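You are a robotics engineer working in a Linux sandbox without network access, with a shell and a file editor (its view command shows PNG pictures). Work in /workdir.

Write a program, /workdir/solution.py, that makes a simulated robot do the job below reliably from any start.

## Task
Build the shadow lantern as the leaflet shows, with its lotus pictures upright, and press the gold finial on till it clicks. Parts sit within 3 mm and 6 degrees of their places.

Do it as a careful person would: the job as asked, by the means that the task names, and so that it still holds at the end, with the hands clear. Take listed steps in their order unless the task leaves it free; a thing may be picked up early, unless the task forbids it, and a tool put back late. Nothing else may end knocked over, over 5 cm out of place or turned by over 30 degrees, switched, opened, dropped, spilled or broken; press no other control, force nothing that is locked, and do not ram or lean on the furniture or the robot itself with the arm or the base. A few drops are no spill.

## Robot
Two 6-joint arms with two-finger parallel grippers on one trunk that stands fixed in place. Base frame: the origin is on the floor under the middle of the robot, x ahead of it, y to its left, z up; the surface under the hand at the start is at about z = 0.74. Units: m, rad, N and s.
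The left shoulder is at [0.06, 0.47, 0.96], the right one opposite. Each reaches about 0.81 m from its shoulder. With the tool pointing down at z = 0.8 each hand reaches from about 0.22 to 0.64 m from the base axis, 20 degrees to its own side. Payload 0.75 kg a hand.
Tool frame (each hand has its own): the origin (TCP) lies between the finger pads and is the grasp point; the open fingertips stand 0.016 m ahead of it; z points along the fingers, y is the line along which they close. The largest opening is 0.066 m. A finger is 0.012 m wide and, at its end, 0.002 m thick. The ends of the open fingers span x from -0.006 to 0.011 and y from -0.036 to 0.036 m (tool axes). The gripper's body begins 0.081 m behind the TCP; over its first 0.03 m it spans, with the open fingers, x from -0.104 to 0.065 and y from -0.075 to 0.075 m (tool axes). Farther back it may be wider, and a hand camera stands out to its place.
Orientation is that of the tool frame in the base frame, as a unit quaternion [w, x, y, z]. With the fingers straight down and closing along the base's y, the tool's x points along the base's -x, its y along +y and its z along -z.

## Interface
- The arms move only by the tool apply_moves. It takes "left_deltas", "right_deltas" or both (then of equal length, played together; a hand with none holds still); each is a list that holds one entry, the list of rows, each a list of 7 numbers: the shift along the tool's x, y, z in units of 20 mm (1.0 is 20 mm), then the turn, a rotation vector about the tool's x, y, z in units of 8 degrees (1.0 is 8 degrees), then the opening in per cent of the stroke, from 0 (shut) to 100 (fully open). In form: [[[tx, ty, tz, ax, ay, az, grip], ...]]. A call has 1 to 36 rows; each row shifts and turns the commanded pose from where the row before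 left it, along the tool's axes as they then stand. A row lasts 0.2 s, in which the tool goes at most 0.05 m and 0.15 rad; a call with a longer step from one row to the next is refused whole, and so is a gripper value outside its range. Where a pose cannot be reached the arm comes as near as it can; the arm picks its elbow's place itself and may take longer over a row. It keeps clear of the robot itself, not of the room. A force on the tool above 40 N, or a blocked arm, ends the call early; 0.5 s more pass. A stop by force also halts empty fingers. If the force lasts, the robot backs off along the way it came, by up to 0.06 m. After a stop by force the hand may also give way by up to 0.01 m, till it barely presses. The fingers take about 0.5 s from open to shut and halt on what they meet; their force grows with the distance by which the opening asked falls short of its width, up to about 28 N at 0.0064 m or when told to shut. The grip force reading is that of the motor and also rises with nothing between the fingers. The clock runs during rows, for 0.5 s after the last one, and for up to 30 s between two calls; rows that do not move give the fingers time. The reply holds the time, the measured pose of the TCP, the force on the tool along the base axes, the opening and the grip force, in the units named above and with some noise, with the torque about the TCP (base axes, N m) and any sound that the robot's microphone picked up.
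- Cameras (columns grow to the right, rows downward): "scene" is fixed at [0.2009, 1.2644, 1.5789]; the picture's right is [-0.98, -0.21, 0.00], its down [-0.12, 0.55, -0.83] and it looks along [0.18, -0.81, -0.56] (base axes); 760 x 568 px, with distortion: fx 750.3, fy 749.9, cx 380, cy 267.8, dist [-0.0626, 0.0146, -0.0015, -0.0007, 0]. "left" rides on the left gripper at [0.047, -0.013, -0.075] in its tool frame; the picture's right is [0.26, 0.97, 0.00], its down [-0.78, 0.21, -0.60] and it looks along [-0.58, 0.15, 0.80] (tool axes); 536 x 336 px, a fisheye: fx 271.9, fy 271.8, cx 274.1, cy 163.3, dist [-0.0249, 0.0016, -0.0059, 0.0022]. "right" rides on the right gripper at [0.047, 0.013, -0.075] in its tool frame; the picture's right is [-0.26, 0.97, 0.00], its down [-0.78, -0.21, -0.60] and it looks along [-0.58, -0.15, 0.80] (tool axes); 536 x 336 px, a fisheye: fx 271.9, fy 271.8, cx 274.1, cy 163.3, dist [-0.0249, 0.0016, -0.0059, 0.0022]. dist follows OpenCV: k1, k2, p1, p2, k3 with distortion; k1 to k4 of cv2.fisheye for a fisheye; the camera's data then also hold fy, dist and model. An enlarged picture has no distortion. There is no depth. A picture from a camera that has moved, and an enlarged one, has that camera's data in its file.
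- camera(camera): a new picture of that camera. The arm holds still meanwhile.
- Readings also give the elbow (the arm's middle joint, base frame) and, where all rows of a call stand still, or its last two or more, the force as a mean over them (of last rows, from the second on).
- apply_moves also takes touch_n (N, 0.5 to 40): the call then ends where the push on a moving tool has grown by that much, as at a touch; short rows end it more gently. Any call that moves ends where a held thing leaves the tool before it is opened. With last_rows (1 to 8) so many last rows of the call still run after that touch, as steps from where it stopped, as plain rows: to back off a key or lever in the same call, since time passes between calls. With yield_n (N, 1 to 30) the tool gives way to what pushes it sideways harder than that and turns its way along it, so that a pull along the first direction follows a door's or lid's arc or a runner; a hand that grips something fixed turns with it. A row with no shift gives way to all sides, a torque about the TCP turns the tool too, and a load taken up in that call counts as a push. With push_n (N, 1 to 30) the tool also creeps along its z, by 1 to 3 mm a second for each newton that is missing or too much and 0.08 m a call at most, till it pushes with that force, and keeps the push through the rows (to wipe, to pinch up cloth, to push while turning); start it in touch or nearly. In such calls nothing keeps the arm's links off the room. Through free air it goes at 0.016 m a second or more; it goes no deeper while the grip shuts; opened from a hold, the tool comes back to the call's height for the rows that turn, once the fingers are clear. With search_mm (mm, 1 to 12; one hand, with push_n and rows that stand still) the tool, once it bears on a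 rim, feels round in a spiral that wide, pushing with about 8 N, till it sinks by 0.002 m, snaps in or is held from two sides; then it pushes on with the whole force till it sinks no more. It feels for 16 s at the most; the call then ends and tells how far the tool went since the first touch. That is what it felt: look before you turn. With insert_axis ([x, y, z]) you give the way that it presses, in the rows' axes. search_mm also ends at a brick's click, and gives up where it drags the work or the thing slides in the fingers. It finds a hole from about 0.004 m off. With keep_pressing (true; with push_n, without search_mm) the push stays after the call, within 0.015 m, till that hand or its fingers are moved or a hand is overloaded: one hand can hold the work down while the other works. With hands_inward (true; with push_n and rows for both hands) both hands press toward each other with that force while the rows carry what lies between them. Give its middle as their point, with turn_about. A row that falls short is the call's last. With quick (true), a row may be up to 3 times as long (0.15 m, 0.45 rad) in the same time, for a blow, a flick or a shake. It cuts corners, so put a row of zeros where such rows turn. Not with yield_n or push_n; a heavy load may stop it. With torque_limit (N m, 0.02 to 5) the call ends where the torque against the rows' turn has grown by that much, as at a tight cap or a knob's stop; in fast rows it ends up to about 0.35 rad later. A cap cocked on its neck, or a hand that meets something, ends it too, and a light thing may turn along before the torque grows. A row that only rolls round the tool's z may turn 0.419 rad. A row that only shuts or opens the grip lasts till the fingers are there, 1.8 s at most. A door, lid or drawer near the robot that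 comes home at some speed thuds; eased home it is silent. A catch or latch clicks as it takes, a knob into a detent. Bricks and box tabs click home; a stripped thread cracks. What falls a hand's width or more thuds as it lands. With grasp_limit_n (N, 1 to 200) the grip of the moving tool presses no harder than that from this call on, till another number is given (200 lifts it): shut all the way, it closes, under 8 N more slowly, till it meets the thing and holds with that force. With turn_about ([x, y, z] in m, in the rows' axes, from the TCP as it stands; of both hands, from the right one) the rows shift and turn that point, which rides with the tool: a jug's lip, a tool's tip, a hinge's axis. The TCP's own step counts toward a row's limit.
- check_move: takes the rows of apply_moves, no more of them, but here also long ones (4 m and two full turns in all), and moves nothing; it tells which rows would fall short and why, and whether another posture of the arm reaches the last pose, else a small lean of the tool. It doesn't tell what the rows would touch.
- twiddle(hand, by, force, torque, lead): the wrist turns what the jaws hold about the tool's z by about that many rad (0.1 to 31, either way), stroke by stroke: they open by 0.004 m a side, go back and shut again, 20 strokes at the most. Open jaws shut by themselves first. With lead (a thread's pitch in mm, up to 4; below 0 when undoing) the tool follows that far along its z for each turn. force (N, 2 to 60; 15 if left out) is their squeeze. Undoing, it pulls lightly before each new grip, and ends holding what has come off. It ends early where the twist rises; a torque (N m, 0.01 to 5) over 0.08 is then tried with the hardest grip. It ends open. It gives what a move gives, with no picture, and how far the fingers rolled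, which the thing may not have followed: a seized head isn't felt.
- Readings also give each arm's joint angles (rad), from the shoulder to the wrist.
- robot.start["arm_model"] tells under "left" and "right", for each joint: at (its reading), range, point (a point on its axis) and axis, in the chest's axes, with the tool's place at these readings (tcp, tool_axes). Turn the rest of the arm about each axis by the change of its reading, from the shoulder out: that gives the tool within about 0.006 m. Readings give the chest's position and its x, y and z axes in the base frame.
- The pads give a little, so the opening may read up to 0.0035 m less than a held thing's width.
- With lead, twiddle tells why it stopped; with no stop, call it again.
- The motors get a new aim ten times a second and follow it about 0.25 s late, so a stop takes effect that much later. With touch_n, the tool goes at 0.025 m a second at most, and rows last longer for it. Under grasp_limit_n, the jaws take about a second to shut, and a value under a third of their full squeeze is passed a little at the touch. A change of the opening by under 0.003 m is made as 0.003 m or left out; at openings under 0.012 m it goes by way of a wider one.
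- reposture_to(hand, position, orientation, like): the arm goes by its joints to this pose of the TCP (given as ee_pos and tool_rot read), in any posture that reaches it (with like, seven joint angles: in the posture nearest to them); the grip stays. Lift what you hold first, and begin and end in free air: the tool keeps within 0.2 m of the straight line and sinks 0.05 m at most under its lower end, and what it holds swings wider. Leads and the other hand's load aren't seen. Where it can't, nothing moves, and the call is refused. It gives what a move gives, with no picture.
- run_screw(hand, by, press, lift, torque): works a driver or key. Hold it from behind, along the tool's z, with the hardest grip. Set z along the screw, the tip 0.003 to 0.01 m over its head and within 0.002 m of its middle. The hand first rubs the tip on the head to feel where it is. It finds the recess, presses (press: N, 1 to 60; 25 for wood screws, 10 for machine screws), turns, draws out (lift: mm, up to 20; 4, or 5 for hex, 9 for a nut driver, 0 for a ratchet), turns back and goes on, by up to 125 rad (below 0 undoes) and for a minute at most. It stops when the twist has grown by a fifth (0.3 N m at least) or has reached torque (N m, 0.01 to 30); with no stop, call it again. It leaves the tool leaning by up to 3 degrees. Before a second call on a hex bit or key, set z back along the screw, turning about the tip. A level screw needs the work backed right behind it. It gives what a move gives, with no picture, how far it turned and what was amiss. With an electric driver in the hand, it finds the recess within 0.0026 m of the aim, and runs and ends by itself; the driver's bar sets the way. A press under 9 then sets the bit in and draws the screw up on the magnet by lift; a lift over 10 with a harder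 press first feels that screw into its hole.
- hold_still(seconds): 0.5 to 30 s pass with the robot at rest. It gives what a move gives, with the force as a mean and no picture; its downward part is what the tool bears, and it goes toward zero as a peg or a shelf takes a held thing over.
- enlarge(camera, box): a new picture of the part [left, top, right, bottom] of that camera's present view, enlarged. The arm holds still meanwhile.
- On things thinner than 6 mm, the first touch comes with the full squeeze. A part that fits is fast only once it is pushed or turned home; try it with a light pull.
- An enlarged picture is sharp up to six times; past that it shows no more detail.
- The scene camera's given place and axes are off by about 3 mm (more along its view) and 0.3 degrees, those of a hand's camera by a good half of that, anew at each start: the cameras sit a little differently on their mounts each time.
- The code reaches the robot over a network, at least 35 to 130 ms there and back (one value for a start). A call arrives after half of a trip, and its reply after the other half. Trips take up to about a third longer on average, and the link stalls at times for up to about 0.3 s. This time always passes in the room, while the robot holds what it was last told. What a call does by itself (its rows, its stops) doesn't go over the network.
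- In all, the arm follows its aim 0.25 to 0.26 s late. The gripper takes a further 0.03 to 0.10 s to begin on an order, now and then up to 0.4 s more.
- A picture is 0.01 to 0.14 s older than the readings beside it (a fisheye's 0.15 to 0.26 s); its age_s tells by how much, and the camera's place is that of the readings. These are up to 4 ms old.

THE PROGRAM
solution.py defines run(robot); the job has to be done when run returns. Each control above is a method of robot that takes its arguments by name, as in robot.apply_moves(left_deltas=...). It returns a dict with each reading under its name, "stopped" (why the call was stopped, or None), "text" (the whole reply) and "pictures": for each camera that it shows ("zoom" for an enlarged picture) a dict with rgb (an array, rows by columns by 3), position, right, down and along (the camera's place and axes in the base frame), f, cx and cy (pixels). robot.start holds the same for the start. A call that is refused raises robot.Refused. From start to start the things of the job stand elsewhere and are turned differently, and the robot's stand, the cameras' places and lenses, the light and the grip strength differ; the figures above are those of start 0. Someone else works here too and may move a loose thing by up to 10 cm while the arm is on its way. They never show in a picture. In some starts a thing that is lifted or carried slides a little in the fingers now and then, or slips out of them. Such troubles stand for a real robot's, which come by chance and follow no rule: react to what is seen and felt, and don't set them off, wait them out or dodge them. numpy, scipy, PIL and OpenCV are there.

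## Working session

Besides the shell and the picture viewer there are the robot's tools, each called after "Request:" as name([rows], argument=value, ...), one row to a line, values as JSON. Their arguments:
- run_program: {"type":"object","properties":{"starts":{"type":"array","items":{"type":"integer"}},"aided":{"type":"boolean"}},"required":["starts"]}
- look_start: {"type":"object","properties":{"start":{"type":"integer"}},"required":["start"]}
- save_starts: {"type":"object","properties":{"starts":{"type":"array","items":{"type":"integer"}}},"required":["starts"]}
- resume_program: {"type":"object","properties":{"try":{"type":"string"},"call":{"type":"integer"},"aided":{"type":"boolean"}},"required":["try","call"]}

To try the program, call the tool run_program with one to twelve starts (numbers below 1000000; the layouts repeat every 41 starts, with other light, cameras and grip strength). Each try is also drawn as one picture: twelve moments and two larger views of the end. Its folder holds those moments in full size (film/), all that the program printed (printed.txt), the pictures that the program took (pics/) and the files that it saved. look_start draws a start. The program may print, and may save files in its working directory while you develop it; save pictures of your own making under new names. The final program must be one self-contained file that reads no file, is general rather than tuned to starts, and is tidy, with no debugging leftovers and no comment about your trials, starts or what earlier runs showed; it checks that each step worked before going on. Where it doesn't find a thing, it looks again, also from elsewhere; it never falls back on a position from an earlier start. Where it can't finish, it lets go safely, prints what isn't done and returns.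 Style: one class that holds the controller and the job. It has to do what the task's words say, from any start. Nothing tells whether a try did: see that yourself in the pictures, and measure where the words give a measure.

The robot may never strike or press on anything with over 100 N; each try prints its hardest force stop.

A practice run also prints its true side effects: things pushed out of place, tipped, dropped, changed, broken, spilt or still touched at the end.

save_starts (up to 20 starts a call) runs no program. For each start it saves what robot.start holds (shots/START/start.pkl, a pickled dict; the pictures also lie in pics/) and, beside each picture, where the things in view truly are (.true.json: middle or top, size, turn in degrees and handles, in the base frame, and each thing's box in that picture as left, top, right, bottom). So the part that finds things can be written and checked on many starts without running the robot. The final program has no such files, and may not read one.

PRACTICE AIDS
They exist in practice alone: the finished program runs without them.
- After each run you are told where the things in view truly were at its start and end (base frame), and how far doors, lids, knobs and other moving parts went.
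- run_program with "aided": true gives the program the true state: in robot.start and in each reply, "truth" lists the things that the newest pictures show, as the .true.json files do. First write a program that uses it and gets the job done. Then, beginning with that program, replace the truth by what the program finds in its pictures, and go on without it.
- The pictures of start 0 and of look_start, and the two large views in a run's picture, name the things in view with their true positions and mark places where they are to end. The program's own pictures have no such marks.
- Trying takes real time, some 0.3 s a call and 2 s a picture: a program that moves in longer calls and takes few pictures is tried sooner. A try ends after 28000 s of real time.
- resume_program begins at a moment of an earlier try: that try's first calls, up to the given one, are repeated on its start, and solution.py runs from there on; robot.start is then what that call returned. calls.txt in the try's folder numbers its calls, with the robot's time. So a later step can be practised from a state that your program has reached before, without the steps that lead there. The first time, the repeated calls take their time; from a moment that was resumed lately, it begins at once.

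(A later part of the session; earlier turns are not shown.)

Request:
run_program(starts=[414,15,563,539,547,597,554,535,511,542,560,601])

```text
start 414: the program ran to its end; ended at 1619 s after 759 calls; force stops 0; side effects: none; picture: runs/049_start414/film.png
truly, at the start (base frame, m): lantern base middle [0.465, 0.015, 0.799], turned -97.0 degrees; lantern post middle [0.491, 0.364, 0.827], turned -92.0 degrees; lantern post middle [0.49, 0.304, 0.827], turned -92.0 degrees; lantern post middle [0.488, 0.244, 0.827], turned -92.0 degrees; lantern post middle [0.486, 0.184, 0.827], turned -92.0 degrees; lantern roof middle [0.321, 0.276, 0.776], turned -109.0 degrees; lotus panel middle [0.43, -0.245, 0.809], turned -85.0 degrees; lotus panel middle [0.442, -0.377, 0.809], turned -85.0 degrees; lotus panel middle [0.5, -0.239, 0.809], turned -85.0 degrees; lotus panel middle [0.512, -0.371, 0.809], turned -85.0 degrees; battery tea light middle [0.283, -0.476, 0.764], turned 34.0 degrees; battery tea light middle [0.353, -0.334, 0.773], turned -31.0 degrees; shadow drum middle [0.281, -0.052, 0.768], turned -177.0 degrees; lantern finial middle [0.444, 0.216, 0.761], turned -126.0 degrees; lantern post board middle [0.384, 0.277, 0.753], turned -92.0 degrees; lantern panel board middle [0.393, -0.315, 0.753], turned -85.0 degrees
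truly, at the end (base frame, m): lantern base middle [0.467, 0.015, 0.799], turned -97.0 degrees; lantern post middle [0.528, 0.063, 0.826], turned -7.0 degrees; lantern post middle [0.516, -0.047, 0.826], turned -7.0 degrees; lantern post middle [0.405, -0.033, 0.826], turned 173.0 degrees; lantern post middle [0.418, 0.076, 0.825], turned -97.0 degrees; lantern roof middle [0.467, 0.015, 0.915], turned 84.0 degrees; lotus panel middle [0.461, -0.04, 0.827], turned 173.0 degrees; lotus panel middle [0.522, 0.009, 0.827], turned -97.0 degrees; lotus panel middle [0.412, 0.022, 0.827], turned -97.0 degrees; battery tea light middle [0.47, 0.042, 0.771], turned 135.0 degrees; shadow drum middle [0.467, 0.015, 0.834], turned -157.0 degrees; lantern finial middle [0.467, 0.015, 0.949], turned -44.0 degrees; lantern panel board middle [0.394, -0.315, 0.753], turned -85.0 degrees
The lantern is built.

start 15: the program ran to its end; ended at 2192 s after 1023 calls; force stops 0; side effects: none; picture: runs/049_start15/film.png
truly, at the start (base frame, m): lantern base middle [0.5, 0.085, 0.799], turned -72.0 degrees; lantern post middle [0.557, 0.429, 0.827], turned -96.0 degrees; lantern post middle [0.551, 0.369, 0.827], turned -96.0 degrees; lantern post middle [0.546, 0.309, 0.827], turned -96.0 degrees; lantern post middle [0.54, 0.25, 0.827], turned -96.0 degrees; lantern roof middle [0.441, 0.435, 0.776], turned 7.0 degrees; lotus panel middle [0.473, -0.139, 0.809], turned -87.0 degrees; lotus panel middle [0.481, -0.271, 0.809], turned -87.0 degrees; lotus panel middle [0.543, -0.135, 0.809], turned -87.0 degrees; lotus panel middle [0.551, -0.266, 0.809], turned -87.0 degrees; battery tea light middle [0.627, -0.201, 0.755], turned -90.0 degrees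; battery tea light middle [0.346, -0.385, 0.755], turned 9.0 degrees; shadow drum middle [0.38, -0.169, 0.778], turned -69.0 degrees; lantern finial middle [0.32, 0.131, 0.751], turned -109.0 degrees; lantern panel board middle [0.434, -0.207, 0.753], turned -87.0 degrees; lantern post board middle [0.444, 0.35, 0.753], turned -96.0 degrees
truly, at the end (base frame, m): lantern base middle [0.501, 0.083, 0.799], turned -73.0 degrees; lantern post middle [0.57, 0.047, 0.825], turned -73.0 degrees; lantern post middle [0.465, 0.015, 0.825], turned -73.0 degrees; lantern post middle [0.538, 0.153, 0.825], turned -163.0 degrees; lantern post middle [0.433, 0.12, 0.825], turned -163.0 degrees; lantern roof middle [0.502, 0.083, 0.914], turned -73.0 degrees; lotus panel middle [0.448, 0.067, 0.827], turned -73.0 degrees; lotus panel middle [0.518, 0.031, 0.827], turned -163.0 degrees; lotus panel middle [0.485, 0.136, 0.827], turned 17.0 degrees; battery tea light middle [0.51, 0.058, 0.771], turned 100.0 degrees; shadow drum middle [0.501, 0.084, 0.834], turned 51.0 degrees; lantern finial middle [0.502, 0.083, 0.949], turned 141.0 degrees; cake box leaflet middle [0.38, -0.751, 0.873], turned 0.0 degrees
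Trying again, since the roof 1 was not seen clearly.
The lantern is built.

start 563: the program ran to its end; ended at 1755 s after 844 calls; force stops 0; side effects: none; picture: runs/049_start563/film.png
truly, at the start (base frame, m): lantern base middle [0.399, 0.057, 0.799], turned -75.0 degrees; lantern post middle [0.427, 0.435, 0.827], turned -84.0 degrees; lantern post middle [0.433, 0.375, 0.827], turned -84.0 degrees; lantern post middle [0.44, 0.315, 0.827], turned -84.0 degrees; lantern post middle [0.446, 0.256, 0.827], turned -84.0 degrees; lantern roof middle [0.273, 0.373, 0.776], turned -84.0 degrees; lotus panel middle [0.386, -0.163, 0.809], turned -90.0 degrees; lotus panel middle [0.386, -0.295, 0.809], turned -90.0 degrees; lotus panel middle [0.456, -0.163, 0.809], turned -90.0 degrees; lotus panel middle [0.456, -0.295, 0.809], turned -90.0 degrees; battery tea light middle [0.267, -0.06, 0.764], turned -20.0 degrees; battery tea light middle [0.35, -0.322, 0.773], turned 63.0 degrees; shadow drum middle [0.282, -0.261, 0.778], turned 89.0 degrees; lantern finial middle [0.376, 0.232, 0.761], turned 117.0 degrees; lantern panel board middle [0.343, -0.229, 0.753], turned -90.0 degrees; lantern post board middle [0.332, 0.334, 0.753], turned -84.0 degrees
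truly, at the end (base frame, m): lantern base middle [0.399, 0.056, 0.799], turned -75.0 degrees; lantern post middle [0.467, 0.017, 0.825], turned -75.0 degrees; lantern post middle [0.36, -0.011, 0.825], turned -165.0 degrees; lantern post middle [0.439, 0.123, 0.825], turned -165.0 degrees; lantern post middle [0.332, 0.095, 0.825], turned -165.0 degrees; lantern roof middle [0.399, 0.055, 0.914], turned 15.0 degrees; lotus panel middle [0.346, 0.042, 0.827], turned -75.0 degrees; lotus panel middle [0.413, 0.003, 0.827], turned -165.0 degrees; lotus panel middle [0.385, 0.109, 0.827], turned -165.0 degrees; lotus panel middle [0.453, 0.07, 0.827], turned -75.0 degrees; battery tea light middle [0.392, 0.083, 0.771], turned -5.0 degrees; battery tea light middle [0.406, 0.03, 0.771], turned -165.0 degrees; shadow drum middle [0.4, 0.057, 0.834], turned 174.0 degrees; lantern finial middle [0.399, 0.055, 0.949], turned 166.0 degrees; lantern post board middle [0.332, 0.334, 0.753], turned -84.0 degrees
Trying again, since the right hand has met something.
The lantern is built.

start 539: the program ran to its end; ended at 1783 s after 863 calls; force stops 0; side effects: none; picture: runs/049_start539/film.png
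truly, at the start (base frame, m): lantern base middle [0.397, 0.174, 0.799], turned -91.0 degrees; lantern post middle [0.501, 0.534, 0.827], turned -97.0 degrees; lantern post middle [0.494, 0.474, 0.827], turned -97.0 degrees; lantern post middle [0.487, 0.415, 0.827], turned -97.0 degrees; lantern post middle [0.479, 0.355, 0.827], turned -97.0 degrees; lantern roof middle [0.363, 0.565, 0.776], turned -92.0 degrees; lotus panel middle [0.443, -0.024, 0.809], turned -90.0 degrees; lotus panel middle [0.443, -0.156, 0.809], turned -90.0 degrees; lotus panel middle [0.513, -0.024, 0.809], turned -90.0 degrees; lotus panel middle [0.513, -0.156, 0.809], turned -90.0 degrees; battery tea light middle [0.338, -0.252, 0.764], turned 31.0 degrees; battery tea light middle [0.503, -0.25, 0.764], turned -6.0 degrees; shadow drum middle [0.254, 0.033, 0.774], turned 95.0 degrees; lantern finial middle [0.559, 0.485, 0.751], turned 84.0 degrees; lantern panel board middle [0.4, -0.09, 0.753], turned -90.0 degrees; lantern post board middle [0.386, 0.457, 0.753], turned -97.0 degrees
truly, at the end (base frame, m): lantern base middle [0.469, 0.203, 0.799], turned -90.0 degrees; lantern post middle [0.414, 0.258, 0.825], turned -90.0 degrees; lantern post middle [0.414, 0.148, 0.825], turned -90.0 degrees; lantern post middle [0.524, 0.148, 0.825], turned -90.0 degrees; lantern post middle [0.524, 0.258, 0.825], turned -90.0 degrees; lantern roof middle [0.469, 0.203, 0.914], turned 179.0 degrees; lotus panel middle [0.47, 0.259, 0.827], turned 0.0 degrees; lotus panel middle [0.524, 0.203, 0.827], turned -90.0 degrees; lotus panel middle [0.414, 0.204, 0.827], turned -90.0 degrees; lotus panel middle [0.469, 0.148, 0.827], turned 0.0 degrees; battery tea light middle [0.468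, 0.176, 0.771], turned 163.0 degrees; battery tea light middle [0.469, 0.23, 0.771], turned -64.0 degrees; shadow drum middle [0.469, 0.203, 0.834], turned 107.0 degrees; lantern finial middle [0.469, 0.203, 0.949], turned 32.0 degrees; cake box leaflet middle [0.33, -0.651, 0.873], turned 0.0 degrees; lantern post board middle [0.386, 0.457, 0.753], turned -97.0 degrees
Trying again, since the tea light 2 was not seen clearly.
The lantern is built.

start 547: the program ran to its end; ended at 1535 s after 749 calls; force stops 0; side effects: none; picture: runs/049_start547/film.png
truly, at the start (base frame, m): lantern base middle [0.408, 0.057, 0.799], turned -88.0 degrees; lantern post middle [0.444, 0.391, 0.827], turned -93.0 degrees; lantern post middle [0.441, 0.331, 0.827], turned -93.0 degrees; lantern post middle [0.438, 0.271, 0.827], turned -93.0 degrees; lantern post middle [0.436, 0.211, 0.827], turned -93.0 degrees; lantern roof middle [0.294, 0.446, 0.776], turned -41.0 degrees; lotus panel middle [0.394, -0.173, 0.809], turned -96.0 degrees; lotus panel middle [0.379, -0.304, 0.809], turned -96.0 degrees; lotus panel middle [0.464, -0.18, 0.809], turned -96.0 degrees; lotus panel middle [0.449, -0.312, 0.809], turned -96.0 degrees; battery tea light middle [0.221, 0.026, 0.764], turned -30.0 degrees; battery tea light middle [0.223, -0.37, 0.764], turned -20.0 degrees; shadow drum middle [0.22, -0.141, 0.778], turned -25.0 degrees; lantern finial middle [0.202, -0.055, 0.751], turned -149.0 degrees; lantern panel board middle [0.344, -0.233, 0.753], turned -96.0 degrees; shadow lantern leaflet middle [0.651, 0.017, 0.873], turned -94.0 degrees
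truly, at the end (base frame, m): lantern base middle [0.408, 0.056, 0.799], turned -88.0 degrees; lantern post middle [0.465, 0.003, 0.825], turned -88.0 degrees; lantern post middle [0.355, -0.001, 0.825], turned -178.0 degrees; lantern post middle [0.462, 0.113, 0.825], turned -88.0 degrees; lantern post middle [0.352, 0.109, 0.825], turned -178.0 degrees; lantern roof middle [0.409, 0.057, 0.914], turned 91.0 degrees; lotus panel middle [0.354, 0.054, 0.827], turned -88.0 degrees; lotus panel middle [0.411, 0.0, 0.827], turned 2.0 degrees; lotus panel middle [0.407, 0.112, 0.827], turned 2.0 degrees; lotus panel middle [0.464, 0.058, 0.827], turned -89.0 degrees; battery tea light middle [0.408, 0.083, 0.771], turned 66.0 degrees; battery tea light middle [0.408, 0.029, 0.771], turned -65.0 degrees; shadow drum middle [0.409, 0.056, 0.834], turned -128.0 degrees; lantern finial middle [0.409, 0.057, 0.949], turned 116.0 degrees; lantern post board middle [0.335, 0.306, 0.753], turned -93.0 degrees
The lantern is built.

start 597: the program ran to its end; ended at 1696 s after 829 calls; force stops 0; side effects: none; picture: runs/049_start597/film.png
truly, at the start (base frame, m): lantern base middle [0.415, 0.111, 0.799], turned -71.0 degrees; lantern post middle [0.493, 0.453, 0.827], turned -91.0 degrees; lantern post middle [0.492, 0.393, 0.827], turned -91.0 degrees; lantern post middle [0.49, 0.333, 0.827], turned -91.0 degrees; lantern post middle [0.489, 0.273, 0.827], turned -91.0 degrees; lantern roof middle [0.357, 0.466, 0.776], turned -116.0 degrees; lotus panel middle [0.424, -0.099, 0.809], turned -87.0 degrees; lotus panel middle [0.43, -0.231, 0.809], turned -87.0 degrees; lotus panel middle [0.494, -0.096, 0.809], turned -87.0 degrees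; lotus panel middle [0.5, -0.227, 0.809], turned -87.0 degrees; battery tea light middle [0.341, -0.08, 0.773], turned 176.0 degrees; battery tea light middle [0.265, -0.343, 0.755], turned -1.0 degrees; shadow drum middle [0.378, -0.275, 0.778], turned 91.0 degrees; lantern finial middle [0.438, 0.272, 0.761], turned -18.0 degrees; lantern panel board middle [0.384, -0.167, 0.753], turned -87.0 degrees; lantern post board middle [0.386, 0.365, 0.753], turned -91.0 degrees
truly, at the end (base frame, m): lantern base middle [0.415, 0.112, 0.799], turned -70.0 degrees; lantern post middle [0.485, 0.078, 0.825], turned -160.0 degrees; lantern post middle [0.381, 0.042, 0.825], turned -161.0 degrees; lantern post middle [0.448, 0.182, 0.825], turned -161.0 degrees; lantern post middle [0.344, 0.146, 0.825], turned -161.0 degrees; lantern roof middle [0.414, 0.112, 0.914], turned -160.0 degrees; lotus panel middle [0.363, 0.093, 0.827], turned -71.0 degrees; lotus panel middle [0.433, 0.059, 0.827], turned -161.0 degrees; lotus panel middle [0.396, 0.164, 0.827], turned 19.0 degrees; lotus panel middle [0.467, 0.13, 0.827], turned -70.0 degrees; battery tea light middle [0.406, 0.138, 0.771], turned 169.0 degrees; shadow drum middle [0.415, 0.112, 0.834], turned 171.0 degrees; lantern finial middle [0.414, 0.112, 0.949], turned -172.0 degrees; cake box leaflet middle [0.33, -0.701, 0.873], turned 0.0 degrees; lantern post board middle [0.386, 0.365, 0.753], turned -91.0 degrees
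The lantern is built.

start 554: the program ran to its end; ended at 1813 s after 860 calls; force stops 0; side effects: none; picture: runs/049_start554/film.png
truly, at the start (base frame, m): lantern base middle [0.4, 0.075, 0.799], turned -98.0 degrees; lantern post middle [0.498, 0.439, 0.827], turned -89.0 degrees; lantern post middle [0.498, 0.379, 0.827], turned -89.0 degrees; lantern post middle [0.499, 0.319, 0.827], turned -89.0 degrees; lantern post middle [0.5, 0.259, 0.827], turned -89.0 degrees; lantern roof middle [0.35, 0.44, 0.776], turned -41.0 degrees; lotus panel middle [0.422, -0.111, 0.809], turned -89.0 degrees; lotus panel middle [0.425, -0.243, 0.809], turned -89.0 degrees; lotus panel middle [0.492, -0.109, 0.809], turned -89.0 degrees; lotus panel middle [0.495, -0.241, 0.809], turned -89.0 degrees; battery tea light middle [0.258, -0.109, 0.773], turned 92.0 degrees; battery tea light middle [0.265, 0.026, 0.764], turned 74.0 degrees; shadow drum middle [0.526, -0.399, 0.768], turned -137.0 degrees; lantern finial middle [0.531, 0.178, 0.751], turned -165.0 degrees; lantern panel board middle [0.381, -0.178, 0.753], turned -89.0 degrees; lantern post board middle [0.394, 0.347, 0.753], turned -89.0 degrees
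truly, at the end (base frame, m): lantern base middle [0.4, 0.075, 0.799], turned -98.0 degrees; lantern post middle [0.448, 0.014, 0.825], turned -8.0 degrees; lantern post middle [0.462, 0.123, 0.825], turned -98.0 degrees; lantern post middle [0.338, 0.028, 0.825], turned 173.0 degrees; lantern post middle [0.353, 0.137, 0.825], turned -98.0 degrees; lantern roof middle [0.4, 0.076, 0.914], turned -7.0 degrees; lotus panel middle [0.407, 0.13, 0.827], turned -8.0 degrees; lotus panel middle [0.454, 0.068, 0.827], turned -97.0 degrees; lotus panel middle [0.346, 0.082, 0.827], turned -97.0 degrees; lotus panel middle [0.393, 0.021, 0.827], turned 173.0 degrees; battery tea light middle [0.396, 0.049, 0.771], turned -62.0 degrees; battery tea light middle [0.404, 0.102, 0.771], turned -173.0 degrees; shadow drum middle [0.4, 0.076, 0.834], turned 170.0 degrees; lantern finial middle [0.4, 0.076, 0.949], turned 129.0 degrees; lantern post board middle [0.394, 0.347, 0.753], turned -89.0 degrees; cake box leaflet middle [0.33, -0.751, 0.873], turned 0.0 degrees
Trying again, since the roof 1 was not seen clearly.
The lantern is built.

start 535: the program ran to its end; ended at 1483 s after 716 calls; force stops 0; side effects: none; picture: runs/049_start535/film.png
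truly, at the start (base frame, m): lantern base middle [0.447, 0.051, 0.799], turned -93.0 degrees; lantern post middle [0.499, 0.44, 0.827], turned -97.0 degrees; lantern post middle [0.491, 0.381, 0.827], turned -97.0 degrees; lantern post middle [0.484, 0.321, 0.827], turned -97.0 degrees; lantern post middle [0.476, 0.262, 0.827], turned -97.0 degrees; lantern roof middle [0.357, 0.494, 0.776], turned -96.0 degrees; lotus panel middle [0.428, -0.116, 0.809], turned -89.0 degrees; lotus panel middle [0.431, -0.248, 0.809], turned -89.0 degrees; lotus panel middle [0.498, -0.114, 0.809], turned -89.0 degrees; lotus panel middle [0.501, -0.246, 0.809], turned -89.0 degrees; battery tea light middle [0.36, -0.231, 0.773], turned 122.0 degrees; battery tea light middle [0.317, -0.007, 0.764], turned -158.0 degrees; shadow drum middle [0.669, -0.227, 0.768], turned -172.0 degrees; lantern finial middle [0.345, 0.241, 0.761], turned -50.0 degrees; lantern panel board middle [0.386, -0.183, 0.753], turned -89.0 degrees; lantern post board middle [0.383, 0.364, 0.753], turned -97.0 degrees
truly, at the end (base frame, m): lantern base middle [0.447, 0.051, 0.799], turned -93.0 degrees; lantern post middle [0.499, -0.007, 0.825], turned -3.0 degrees; lantern post middle [0.505, 0.103, 0.825], turned -93.0 degrees; lantern post middle [0.39, -0.001, 0.825], turned 177.0 degrees; lantern post middle [0.395, 0.109, 0.825], turned -93.0 degrees; lantern roof middle [0.448, 0.052, 0.914], turned 87.0 degrees; lotus panel middle [0.45, 0.106, 0.827], turned -3.0 degrees; lotus panel middle [0.502, 0.049, 0.827], turned -93.0 degrees; lotus panel middle [0.393, 0.054, 0.827], turned -93.0 degrees; lotus panel middle [0.444, -0.004, 0.827], turned 177.0 degrees; battery tea light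 middle [0.445, 0.023, 0.771], turned -136.0 degrees; battery tea light middle [0.448, 0.078, 0.771], turned -175.0 degrees; lantern finial middle [0.448, 0.052, 0.949], turned 98.0 degrees; lantern post board middle [0.383, 0.364, 0.753], turned -97.0 degrees; cake box leaflet middle [0.33, -0.751, 0.873], turned 0.0 degrees
The lantern is built.

start 511: the program ran to its end; ended at 1630 s after 783 calls; force stops 0; side effects: none; picture: runs/049_start511/film.png
truly, at the start (base frame, m): lantern base middle [0.361, 0.024, 0.799], turned -96.0 degrees; lantern post middle [0.462, 0.405, 0.827], turned -93.0 degrees; lantern post middle [0.459, 0.345, 0.827], turned -93.0 degrees; lantern post middle [0.456, 0.285, 0.827], turned -93.0 degrees; lantern post middle [0.453, 0.225, 0.827], turned -93.0 degrees; lantern roof middle [0.3, 0.468, 0.775], turned 10.0 degrees; lotus panel middle [0.395, -0.155, 0.809], turned -88.0 degrees; lotus panel middle [0.398, -0.287, 0.809], turned -88.0 degrees; lotus panel middle [0.465, -0.153, 0.809], turned -88.0 degrees; lotus panel middle [0.468, -0.285, 0.809], turned -88.0 degrees; battery tea light middle [0.259, -0.409, 0.764], turned -176.0 degrees; battery tea light middle [0.522, -0.305, 0.764], turned 175.0 degrees; shadow drum middle [0.343, -0.132, 0.778], turned 89.0 degrees; lantern finial middle [0.356, 0.175, 0.753], turned -82.0 degrees; lantern panel board middle [0.353, -0.222, 0.753], turned -88.0 degrees; lantern post board middle [0.353, 0.32, 0.753], turned -93.0 degrees
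truly, at the end (base frame, m): lantern base middle [0.361, 0.024, 0.799], turned -96.0 degrees; lantern post middle [0.411, -0.037, 0.825], turned -95.0 degrees; lantern post middle [0.422, 0.072, 0.825], turned -96.0 degrees; lantern post middle [0.301, -0.026, 0.825], turned 174.0 degrees; lantern post middle [0.312, 0.084, 0.825], turned 174.0 degrees; lantern roof middle [0.362, 0.024, 0.914], turned -5.0 degrees; lotus panel middle [0.307, 0.028, 0.827], turned -96.0 degrees; lotus panel middle [0.416, 0.018, 0.827], turned -96.0 degrees; lotus panel middle [0.367, 0.078, 0.827], turned -6.0 degrees; lotus panel middle [0.357, -0.031, 0.827], turned 174.0 degrees; battery tea light middle [0.365, 0.051, 0.771], turned 164.0 degrees; shadow drum middle [0.362, 0.024, 0.834], turned 126.0 degrees; lantern finial middle [0.362, 0.024, 0.949], turned 171.0 degrees; lantern post board middle [0.353, 0.32, 0.753], turned -93.0 degrees
The lantern is built.

start 542: the program ran to its end; ended at 1736 s after 809 calls; force stops 0; side effects: none; picture: runs/049_start542/film.png
truly, at the start (base frame, m): lantern base middle [0.511, 0.105, 0.799], turned -90.0 degrees; lantern post middle [0.549, 0.451, 0.827], turned -93.0 degrees; lantern post middle [0.545, 0.391, 0.827], turned -93.0 degrees; lantern post middle [0.542, 0.332, 0.827], turned -93.0 degrees; lantern post middle [0.539, 0.272, 0.827], turned -93.0 degrees; lantern roof middle [0.393, 0.513, 0.775], turned -176.0 degrees; lotus panel middle [0.493, -0.124, 0.809], turned -90.0 degrees; lotus panel middle [0.493, -0.256, 0.809], turned -90.0 degrees; lotus panel middle [0.563, -0.124, 0.809], turned -90.0 degrees; lotus panel middle [0.563, -0.256, 0.809], turned -90.0 degrees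; battery tea light middle [0.522, -0.032, 0.764], turned 49.0 degrees; battery tea light middle [0.51, -0.368, 0.764], turned -77.0 degrees; shadow drum middle [0.318, 0.095, 0.768], turned 65.0 degrees; lantern finial middle [0.438, 0.275, 0.761], turned 67.0 degrees; lantern panel board middle [0.45, -0.19, 0.753], turned -90.0 degrees
truly, at the end (base frame, m): lantern base middle [0.465, 0.141, 0.799], turned -91.0 degrees; lantern post middle [0.519, 0.085, 0.825], turned -1.0 degrees; lantern post middle [0.521, 0.195, 0.825], turned -90.0 degrees; lantern post middle [0.409, 0.088, 0.825], turned 179.0 degrees; lantern post middle [0.411, 0.198, 0.825], turned -91.0 degrees; lantern roof middle [0.465, 0.142, 0.914], turned 89.0 degrees; lotus panel middle [0.466, 0.196, 0.827], turned -1.0 degrees; lotus panel middle [0.52, 0.141, 0.827], turned -91.0 degrees; lotus panel middle [0.41, 0.143, 0.827], turned -91.0 degrees; lotus panel middle [0.464, 0.087, 0.827], turned -1.0 degrees; lantern finial middle [0.465, 0.142, 0.949], turned -169.0 degrees; cake box leaflet middle [0.38, -0.751, 0.873], turned 0.0 degrees; lantern post board middle [0.439, 0.367, 0.753], turned -93.0 degrees
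Trying again, since the tea light 1 was not seen clearly.
The lantern is built.

start 560: the program ran to its end; ended at 1740 s after 806 calls; force stops 0; side effects: none; picture: runs/049_start560/film.png
truly, at the start (base frame, m): lantern base middle [0.458, 0.146, 0.799], turned -85.0 degrees; lantern post middle [0.54, 0.499, 0.827], turned -88.0 degrees; lantern post middle [0.542, 0.439, 0.827], turned -88.0 degrees; lantern post middle [0.544, 0.379, 0.827], turned -88.0 degrees; lantern post middle [0.545, 0.319, 0.827], turned -88.0 degrees; lantern roof middle [0.375, 0.507, 0.776], turned 88.0 degrees; lotus panel middle [0.479, -0.094, 0.809], turned -87.0 degrees; lotus panel middle [0.486, -0.226, 0.809], turned -87.0 degrees; lotus panel middle [0.549, -0.091, 0.809], turned -87.0 degrees; lotus panel middle [0.556, -0.223, 0.809], turned -87.0 degrees; battery tea light middle [0.664, -0.227, 0.764], turned -101.0 degrees; battery tea light middle [0.326, 0.101, 0.764], turned 25.0 degrees; shadow drum middle [0.403, -0.286, 0.778], turned 54.0 degrees; lantern finial middle [0.256, 0.339, 0.751], turned -37.0 degrees; lantern panel board middle [0.439, -0.162, 0.753], turned -87.0 degrees; lantern post board middle [0.438, 0.406, 0.753], turned -88.0 degrees
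truly, at the end (base frame, m): lantern base middle [0.458, 0.147, 0.799], turned -85.0 degrees; lantern post middle [0.518, 0.097, 0.825], turned 5.0 degrees; lantern post middle [0.508, 0.207, 0.825], turned -85.0 degrees; lantern post middle [0.408, 0.088, 0.825], turned -175.0 degrees; lantern post middle [0.399, 0.197, 0.825], turned -85.0 degrees; lantern roof middle [0.458, 0.148, 0.914], turned 5.0 degrees; lotus panel middle [0.454, 0.202, 0.827], turned 5.0 degrees; lotus panel middle [0.403, 0.143, 0.827], turned -85.0 degrees; lotus panel middle [0.464, 0.092, 0.827], turned 5.0 degrees; lantern finial middle [0.458, 0.148, 0.949], turned -52.0 degrees; cake box leaflet middle [0.38, -0.701, 0.873], turned 0.0 degrees; lantern post board middle [0.438, 0.406, 0.753], turned -88.0 degrees
The lantern is built.

start 601: the program ran to its end; ended at 1736 s after 825 calls; force stops 0; side effects: none; picture: runs/049_start601/film.png
truly, at the start (base frame, m): lantern base middle [0.458, 0.146, 0.799], turned -85.0 degrees; lantern post middle [0.54, 0.499, 0.827], turned -88.0 degrees; lantern post middle [0.542, 0.439, 0.827], turned -88.0 degrees; lantern post middle [0.544, 0.379, 0.827], turned -88.0 degrees; lantern post middle [0.545, 0.319, 0.827], turned -88.0 degrees; lantern roof middle [0.375, 0.507, 0.776], turned 88.0 degrees; lotus panel middle [0.479, -0.094, 0.809], turned -87.0 degrees; lotus panel middle [0.486, -0.226, 0.809], turned -87.0 degrees; lotus panel middle [0.549, -0.091, 0.809], turned -87.0 degrees; lotus panel middle [0.556, -0.223, 0.809], turned -87.0 degrees; battery tea light middle [0.664, -0.227, 0.764], turned -101.0 degrees; battery tea light middle [0.326, 0.101, 0.764], turned 25.0 degrees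; shadow drum middle [0.403, -0.286, 0.778], turned 54.0 degrees; lantern finial middle [0.256, 0.339, 0.751], turned -37.0 degrees; lantern panel board middle [0.439, -0.162, 0.753], turned -87.0 degrees; lantern post board middle [0.438, 0.406, 0.753], turned -88.0 degrees
truly, at the end (base frame, m): lantern base middle [0.46, 0.146, 0.799], turned -84.0 degrees; lantern post middle [0.52, 0.096, 0.825], turned -84.0 degrees; lantern post middle [0.51, 0.206, 0.825], turned -85.0 degrees; lantern post middle [0.411, 0.085, 0.825], turned -174.0 degrees; lantern post middle [0.4, 0.195, 0.825], turned -84.0 degrees; lantern roof middle [0.46, 0.147, 0.914], turned 6.0 degrees; lotus panel middle [0.455, 0.201, 0.827], turned 6.0 degrees; lotus panel middle [0.405, 0.141, 0.827], turned -85.0 degrees; lotus panel middle [0.466, 0.091, 0.827], turned 6.0 degrees; lantern finial middle [0.46, 0.147, 0.949], turned -46.0 degrees; cake box leaflet middle [0.38, -0.701, 0.873], turned 0.0 degrees; lantern post board middle [0.438, 0.406, 0.753], turned -88.0 degrees
The lantern is built.
```

```bash
cd /workdir && ls runs | tail -20 && cat tmp/sum.sh && bash tmp/sum.sh 049 2>&1 | cut -c1-220 | head -80
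```

```text
042_start421
042_start425
042_start429
042_start434
042_start435
042_start438
043_start410
043_start414
049_start15
049_start414
049_start511
049_start535
049_start539
049_start542
049_start547
049_start554
049_start560
049_start563
049_start597
049_start601
#!/bin/sh
# sum.sh RUN : short summary of each start's log
for d in /workdir/runs/$1_start*; do echo "== $(basename $d)"; grep -E "PRINT|DROP|Error|END|TEXT|MOVED|check_seat" $d/log.txt | grep -v -E "  ! |None stops so far|raise |^Lookup" | awk '/check_seat/{printf "%s%s ",substr($4,1,2),($0~/ True /)?"":"-BAD@"$2; next}{printf "\n%s\n",substr($0,1,150)}' | grep -v '^$'; done
== 049_start15
te te dr po po po po pa pa pa pa po po po po 
 2175 #853  PRINT Trying again, since the roof 1 was not seen clearly.
ro 
 2688 #1011     TEXT apply_moves None heard: snap
fi 
 2705 #1023 PRINT The lantern is built.
 2705 #1023 END {'calls': 1023, 'views': 299, 'robot_s': 2432.141358613968} cpu 209 rss 235
== 049_start414
te te dr po po po po pa pa pa pa po po po po ro 
 1903 #747     TEXT apply_moves None heard: snap
fi 
 1922 #759 PRINT The lantern is built.
 1922 #759 END {'calls': 759, 'views': 214, 'robot_s': 1715.0783915519714} cpu 137 rss 229
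== 049_start511
te te dr po po po po pa pa pa pa po po po po ro 
 1996 #771     TEXT apply_moves None heard: snap
fi 
 2016 #783 PRINT The lantern is built.
 2016 #783 END {'calls': 783, 'views': 228, 'robot_s': 1768.9577295780182} cpu 161 rss 238
== 049_start535
te te dr po po po po pa pa pa pa po po po po ro 
 1763 #704     TEXT apply_moves None heard: snap
fi 
 1782 #716 PRINT The lantern is built.
 1782 #716 END {'calls': 716, 'views': 217, 'robot_s': 1560.6940622329712} cpu 139 rss 228
== 049_start539
  384 #150  PRINT Trying again, since the tea light 2 was not seen clearly.
te te dr po po po po pa pa pa pa po po po po ro 
 2051 #851     TEXT apply_moves None heard: snap
fi 
 2069 #863 PRINT The lantern is built.
 2069 #863 END {'calls': 863, 'views': 257, 'robot_s': 1842.983639717102} cpu 151 rss 273
== 049_start542
  341 #122  PRINT Trying again, since the tea light 1 was not seen clearly.
te te dr po po po po pa pa pa pa po po po po ro 
 1995 #789     TEXT apply_moves None heard: snap
fi 
 2028 #809 PRINT The lantern is built.
 2028 #809 END {'calls': 809, 'views': 231, 'robot_s': 1802.7363243103027} cpu 152 rss 266
== 049_start547
te te dr po po po po pa pa pa pa po po po po ro 
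 1832 #737     TEXT apply_moves None heard: snap
fi 
 1851 #749 PRINT The lantern is built.
 1851 #749 END {'calls': 749, 'views': 220, 'robot_s': 1632.2462022304535} cpu 146 rss 238
== 049_start554
te te dr po po po po pa pa pa pa po po po po 
 2028 #771  PRINT Trying again, since the roof 1 was not seen clearly.
ro 
 2263 #848     TEXT apply_moves None heard: snap
fi 
 2282 #860 PRINT The lantern is built.
 2282 #860 END {'calls': 860, 'views': 250, 'robot_s': 2004.4206273555756} cpu 198 rss 228
== 049_start560
te te dr po po po po pa pa pa pa po po po po ro 
 1974 #787     TEXT apply_moves None heard: snap
fi 
 2005 #806 PRINT The lantern is built.
 2005 #806 END {'calls': 806, 'views': 231, 'robot_s': 1781.2386684417725} cpu 146 rss 228
== 049_start563
te te dr po po po po pa pa 
 1326 #561  PRINT Trying again, since the right hand has met something.
pa pa po po po po ro 
 2131 #832     TEXT apply_moves None heard: snap
fi 
 2147 #844 PRINT The lantern is built.
 2147 #844 END {'calls': 844, 'views': 239, 'robot_s': 1898.7905297279358} cpu 173 rss 228
== 049_start597
te te dr po po po po pa pa pa pa po po po po ro 
 1933 #810     TEXT apply_moves None heard: snap
fi 
 1962 #829 PRINT The lantern is built.
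 1962 #829 END {'calls': 829, 'views': 238, 'robot_s': 1732.2199051380157} cpu 149 rss 226
== 049_start601
te te dr po po po po pa pa pa pa po po po po ro 
 1982 #806     TEXT apply_moves None heard: snap
fi 
 2013 #825 PRINT The lantern is built.
 2013 #825 END {'calls': 825, 'views': 240, 'robot_s': 1791.7233929634094} cpu 146 rss 238
```

```bash
cd /workdir && cat tmp/w.sh; bash tmp/w.sh 049_start15 800 880 | cut -c1-210 | head -120
```

```text
#!/bin/sh
# w.sh RUN_startS FROM TO [all] : window of a log
if [ -z "$4" ]; then F="follow|enlarge|vantage|route|adjust"; else F="zzzz"; fi
awk -v a=$2 -v b=$3 '{n=substr($2,2)+0} n>=a && n<=b' /workdir/runs/$1/log.txt | grep -v -E "$F" | cut -c7-200
#801    locate [v223,v224] list5 -> 0.403  cpu 0.8
#801    locate [v223,v224] [roof 1] -> 0.674  
#801     agree roof 1 0.67 ['v223', 'v224']
#801     agree base 0.42 ['v223', 'v224']
#801   sight_load left roof -> False inhand [12.9  0.  46. ] ax[-14.9   0.1] rel [ 0.4 -0.6  0.4] ax[-0.  -0.1] base [504.8  86.7 740. ]  yaw -72.25  cpu 1.6
#807    locate [v225,v226,v227] list5 -> 0.448  cpu 1.2
#807    locate [v225,v226,v227] [roof 1] -> 0.762  cpu 0.6
#807     agree roof 1 0.78 ['v225', 'v226', 'v227']
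#807     agree base 0.42 ['v225', 'v226', 'v227']
#807   sight_load left roof -> False inhand [12.9  0.  46. ] ax[-14.9   0.1] rel [ 0.9 -0.7  0.3] ax[-0.  -0.1] base [504.8  86.7 740. ]  yaw -72.25  cpu 2.9
#814    locate [v228,v229,v230] list5 -> 0.602  cpu 1.1
#814    locate [v228,v229,v230] [roof 1] -> 0.765  cpu 0.6
#814     agree roof 1 0.77 ['v228', 'v229', 'v230']
#814     agree base 0.60 ['v228', 'v229', 'v230']
#814   sight_load left roof -> True inhand [12.6 -0.1 45.7] ax[-14.7   0.2] rel [ 1.6 -3.  28.8] ax[0.  0.3] base [504.6  87.1 740. ]  yaw -72.20  cpu 2.7
#816   settle left T[505.   86.9 954.9] -> None miss [ 0.5  0.8 -0.1] 
#820   lower left T[505.   86.9 934.9] -> True  
#822    locate [v231,v232] list5 -> 0.39  cpu 0.8
#822    locate [v231,v232] [roof 1] -> 0.908  
#822     agree roof 1 0.92 ['v231', 'v232']
#822     agree base 0.41 ['v231', 'v232']
#822   sight_load left roof -> False inhand [12.6 -0.1 45.7] ax[-14.7   0.2] rel [ 1.  -1.   0.5] ax[-0.1 -0.1] base [504.6  87.1 740. ]  yaw -72.20  cpu 1.6
#828    locate [v233,v234,v235] list5 -> 0.418  cpu 1.3
#828    locate [v233,v234,v235] [roof 1] -> 0.786  cpu 0.7
#828     agree roof 1 0.78 ['v233', 'v234', 'v235']
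#828     agree base 0.44 ['v233', 'v234', 'v235']
#828   sight_load left roof -> False inhand [12.6 -0.1 45.7] ax[-14.7   0.2] rel [ 1.5 -0.8  0.4] ax[-0.1 -0.1] base [504.6  87.1 740. ]  yaw -72.20  cpu 3.2
#835    locate [v236,v237,v238] list5 -> 0.713  cpu 1.1
#835    locate [v236,v237,v238] [roof 1] -> 0.68  cpu 0.6
#835     agree roof 1 0.70 ['v236', 'v237', 'v238']
#835     agree base 0.70 ['v236', 'v237', 'v238']
#835   sight_load left roof -> True inhand [12.6 -0.  45.9] ax[-14.6   0.2] rel [-0.3 -2.2 26.7] ax[0.3 0.1] base [504.8  86.3 740. ]  yaw -72.16  cpu 2.8
#837   settle left T[505.1  85.9 955.1] -> None miss [0.5 0.2 2.4] 
#839   lower left T[505.1  85.9 935.1] -> True  
#841    locate [v239,v240] list5 -> 0.34  cpu 0.8
#841    locate [v239,v240] [roof 1] -> 0.793  
#841     agree roof 1 0.77 ['v239', 'v240']
#841     agree base 0.39 ['v239', 'v240']
#841   sight_load left roof -> False inhand [12.6 -0.  45.9] ax[-14.6   0.2] rel [ 1.4 -0.4  0.2] ax[ 0.1 -0.2] base [504.8  86.3 740. ]  yaw -72.16  cpu 1.7
#847    locate [v241,v242,v243] list5 -> 0.394  cpu 1.2
#847    locate [v241,v242,v243] [roof 1] -> 0.665  cpu 0.7
#847     agree roof 1 0.64 ['v241', 'v242', 'v243']
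#847     agree base 0.40 ['v241', 'v242', 'v243']
#847   sight_load left roof -> False inhand [12.6 -0.  45.9] ax[-14.6   0.2] rel [ 1.1 -0.8  0.2] ax[ 0.2 -0.2] base [504.8  86.3 740. ]  yaw -72.16  cpu 3.1
#853    locate [v244,v245,v246] list5 -> 0.346  cpu 1.1
#853    locate [v244,v245,v246] [roof 1] -> 0.621  cpu 0.6
#853     agree roof 1 0.63 ['v244', 'v245', 'v246']
#853     agree base 0.37 ['v244', 'v245', 'v246']
#853   sight_load left roof -> False inhand [12.6 -0.  45.9] ax[-14.6   0.2] rel [ 2.5 -3.1 32.3] ax[-0.1  0.2] base [504.8  86.3 740. ]  yaw -72.16  cpu 2.7
#853  ! place RuntimeError the roof 1 was not seen clearly
#853  PRINT Trying again, since the roof 1 was not seen clearly.
#853  > recover
#862    locate [v247,v248] list12 -> 0.583  cpu 2.8
#862    locate [v247,v248] list12 -> 0.578  cpu 1.1
#862   relocate base -> None [504.3  87.3 740. ] ax[-0. -0.] yaw -72.1 cpu 4.2
#862  plan roof 1 roof -> rec cost 1.6 left roof tool z [0.23, -0.11, -0.97] 
#862  > place left rec
#870    locate [v249,v250,v251] list5 -> 0.558  cpu 1.2
#870    locate [v249,v250,v251] [roof 1] -> 0.692  cpu 0.7
#870     agree roof 1 0.68 ['v249', 'v250', 'v251']
#870     agree base 0.57 ['v249', 'v250', 'v251']
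#870   sight_load left roof -> True inhand [14.3 -0.2 52. ] ax[-14.6   0.2] rel [-1.9 -0.8 24.3] ax[0.4 0.1] base [503.9  86.4 740. ]  yaw -72.31  cpu 3.3
#877    locate [v252,v253,v254] list5 -> 0.546  cpu 1.1
#877    locate [v252,v253,v254] [roof 1] -> 0.819  cpu 0.7
#877     agree roof 1 0.71 ['v252', 'v253', 'v254']
#877     agree base 0.54 ['v252', 'v253', 'v254']
#877   sight_load left roof -> True inhand [14.1 -0.1 51.7] ax[-14.8   0. ] rel [ 0.6 -0.1 32. ] ax[0.6 0.1] base [503.7  87.3 740. ]  yaw -71.84  cpu 3.8
#879   settle left T[503.9  87.3 961.1] -> None miss [-0.3 -0.5 -1.7] 
```

```bash
cd /workdir && bash tmp/w.sh 049_start554 745 795 | cut -c1-210 | head -90
```

```text
#749    locate [v214,v215,v216] list5 -> 0.667  cpu 1.0
#749    locate [v214,v215,v216] [roof 1] -> 0.563  cpu 0.6
#749    locate [v214,v215,v216] [roof 1] -> 0.666  cpu 1.0
#749     agree roof 1 0.68 ['v214', 'v215', 'v216']
#749     agree base 0.67 ['v214', 'v215', 'v216']
#749   sight_load left roof -> True inhand [ 1.7  0.3 47.7] ax[ 0.4 -0.2] rel [ 1.9  0.1 32. ] ax[-0.2 -0. ] base [401.3  81.  740. ]  yaw -97.32  cpu 3.8
#753   settle left T[402.5  79.3 955.2] -> None miss [-0.  -0.   0.3] 
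#757   lower left T[402.5  79.3 935.2] -> True  
#759    locate [v217,v218] list5 -> 0.356  cpu 0.7
#759    locate [v217,v218] [roof 1] -> 0.844  
#759     agree roof 1 0.85 ['v217', 'v218']
#759     agree base 0.34 ['v217', 'v218']
#759   sight_load left roof -> False inhand [ 1.7  0.3 47.7] ax[ 0.4 -0.2] rel [2.  0.8 0.5] ax[-0.3 -0.3] base [401.3  81.  740. ]  yaw -97.32  cpu 1.6
#765    locate [v219,v220,v221] list5 -> 0.406  cpu 1.2
#765    locate [v219,v220,v221] [roof 1] -> 0.751  cpu 0.7
#765     agree roof 1 0.76 ['v219', 'v220', 'v221']
#765     agree base 0.41 ['v219', 'v220', 'v221']
#765   sight_load left roof -> False inhand [ 1.7  0.3 47.7] ax[ 0.4 -0.2] rel [1.5 0.5 0.4] ax[-0.4 -0.3] base [401.3  81.  740. ]  yaw -97.32  cpu 3.8
#771    locate [v222,v223,v224] list5 -> 0.406  cpu 1.2
#771    locate [v222,v223,v224] [roof 1] -> 0.629  cpu 0.6
#771     agree roof 1 0.68 ['v222', 'v223', 'v224']
#771     agree base 0.40 ['v222', 'v223', 'v224']
#771   sight_load left roof -> False inhand [ 1.7  0.3 47.7] ax[ 0.4 -0.2] rel [ 0.5 -1.9 34.2] ax[-0.1  0.4] base [401.3  81.  740. ]  yaw -97.32  cpu 3.0
#771  ! place RuntimeError the roof 1 was not seen clearly
#771  PRINT Trying again, since the roof 1 was not seen clearly.
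#771  > recover
#780    locate [v225,v226] list12 -> 0.539  cpu 3.0
#780    locate [v225,v226] list12 -> 0.539  cpu 1.1
#780   relocate base -> None [402.3  80.7 740. ] ax[-0. -0.] yaw -97.3 cpu 4.3
#780  plan roof 1 roof -> rec cost 0.2 left roof tool z [-0.0, -0.01, -1.0] 
#780  > place left rec
#788    locate [v227,v228,v229] list5 -> 0.516  cpu 1.1
#788    locate [v227,v228,v229] [roof 1] -> 0.841  cpu 0.7
#788     agree roof 1 0.84 ['v227', 'v228', 'v229']
#788     agree base 0.52 ['v227', 'v228', 'v229']
#788   sight_load left roof -> True inhand [ 1.6  0.2 47.2] ax[ 0.5 -0.2] rel [ 1.3 -2.3 28.3] ax[0.3 0.3] base [402.3  81.1 740. ]  yaw -97.31  cpu 3.1
#791   settle left T[404.   82.3 954.6] -> None miss [-0.3  0.  -1.2] 
#795   lower left T[404.   82.3 934.6] -> True  
```

```bash
cd /workdir && bash tmp/w.sh 049_start563 535 590 | cut -c1-230 | head -100
```

```text
#536    locate [v154] [panel 1] -> 0.779  
#536   still_there right panel 1 -> True  
#537   settle right T[ 388.1 -162.6  886.5] -> None miss [ 0.3  0.3 -0.9] 
#544   settle right T[ 388.6 -162.6  867.4] -> None miss [ 0.4 -0.   0.1] 
#546   grip right panel 1 -> None w 2.8 [ 60.2   1.2 102.4] ax[-28.8  -0.2] 
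#548  plan panel 1 panel -> rec cost 0.6 right panel tool z [-0.12, 0.49, -0.86] 
#548  > place right rec
#556    locate [v155,v156,v157] list5 -> 0.842  cpu 1.1
#556    locate [v155,v156,v157] [panel 1] -> 0.847  
#556     agree panel 1 0.85 ['v155', 'v156', 'v157']
#556     agree base 0.85 ['v155', 'v156', 'v157']
#556   sight_load right panel -> True inhand [ 60.8  -0.2 101.2] ax[-28.9   0. ] rel [  3.2   1.9 154.3] ax[ 0.3 -0.4] base [403.8  55.7 740. ]  yaw -75.40  cpu 2.5
#561   ! settle RuntimeError the right hand has met something
#561  ! place RuntimeError the right hand has met something
#561  PRINT Trying again, since the right hand has met something.
#561  > recover
#570    locate [v158,v159] list10 -> 0.806  cpu 2.1
#570    locate [v158,v159] list10 -> 0.809  cpu 0.9
#570   relocate base -> None [402.9  55.2 740. ] ax[-0.  0.] yaw -75.4 cpu 3.2
#570  plan panel 1 panel -> rec cost 2.0 right panel tool z [-0.13, 0.49, -0.86] 
#570  > place right rec
#578    locate [v160,v161,v162] list5 -> 0.871  cpu 1.3
#578    locate [v160,v161,v162] [panel 1] -> 0.869  cpu 0.7
#578     agree panel 1 0.80 ['v160', 'v161', 'v162']
#578     agree base 0.87 ['v160', 'v161', 'v162']
#578   sight_load right panel -> True inhand [ 61.   -0.1 102. ] ax[-29.   -0.3] rel [  3.8   1.2 152. ] ax[-0.1  0.2] base [403.7  56.  740. ]  yaw -75.37  cpu 5.9
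#587   settle right T[ 349.5   42.9 1026.1] -> None miss [-0.2 -0.4  0.2] 
```

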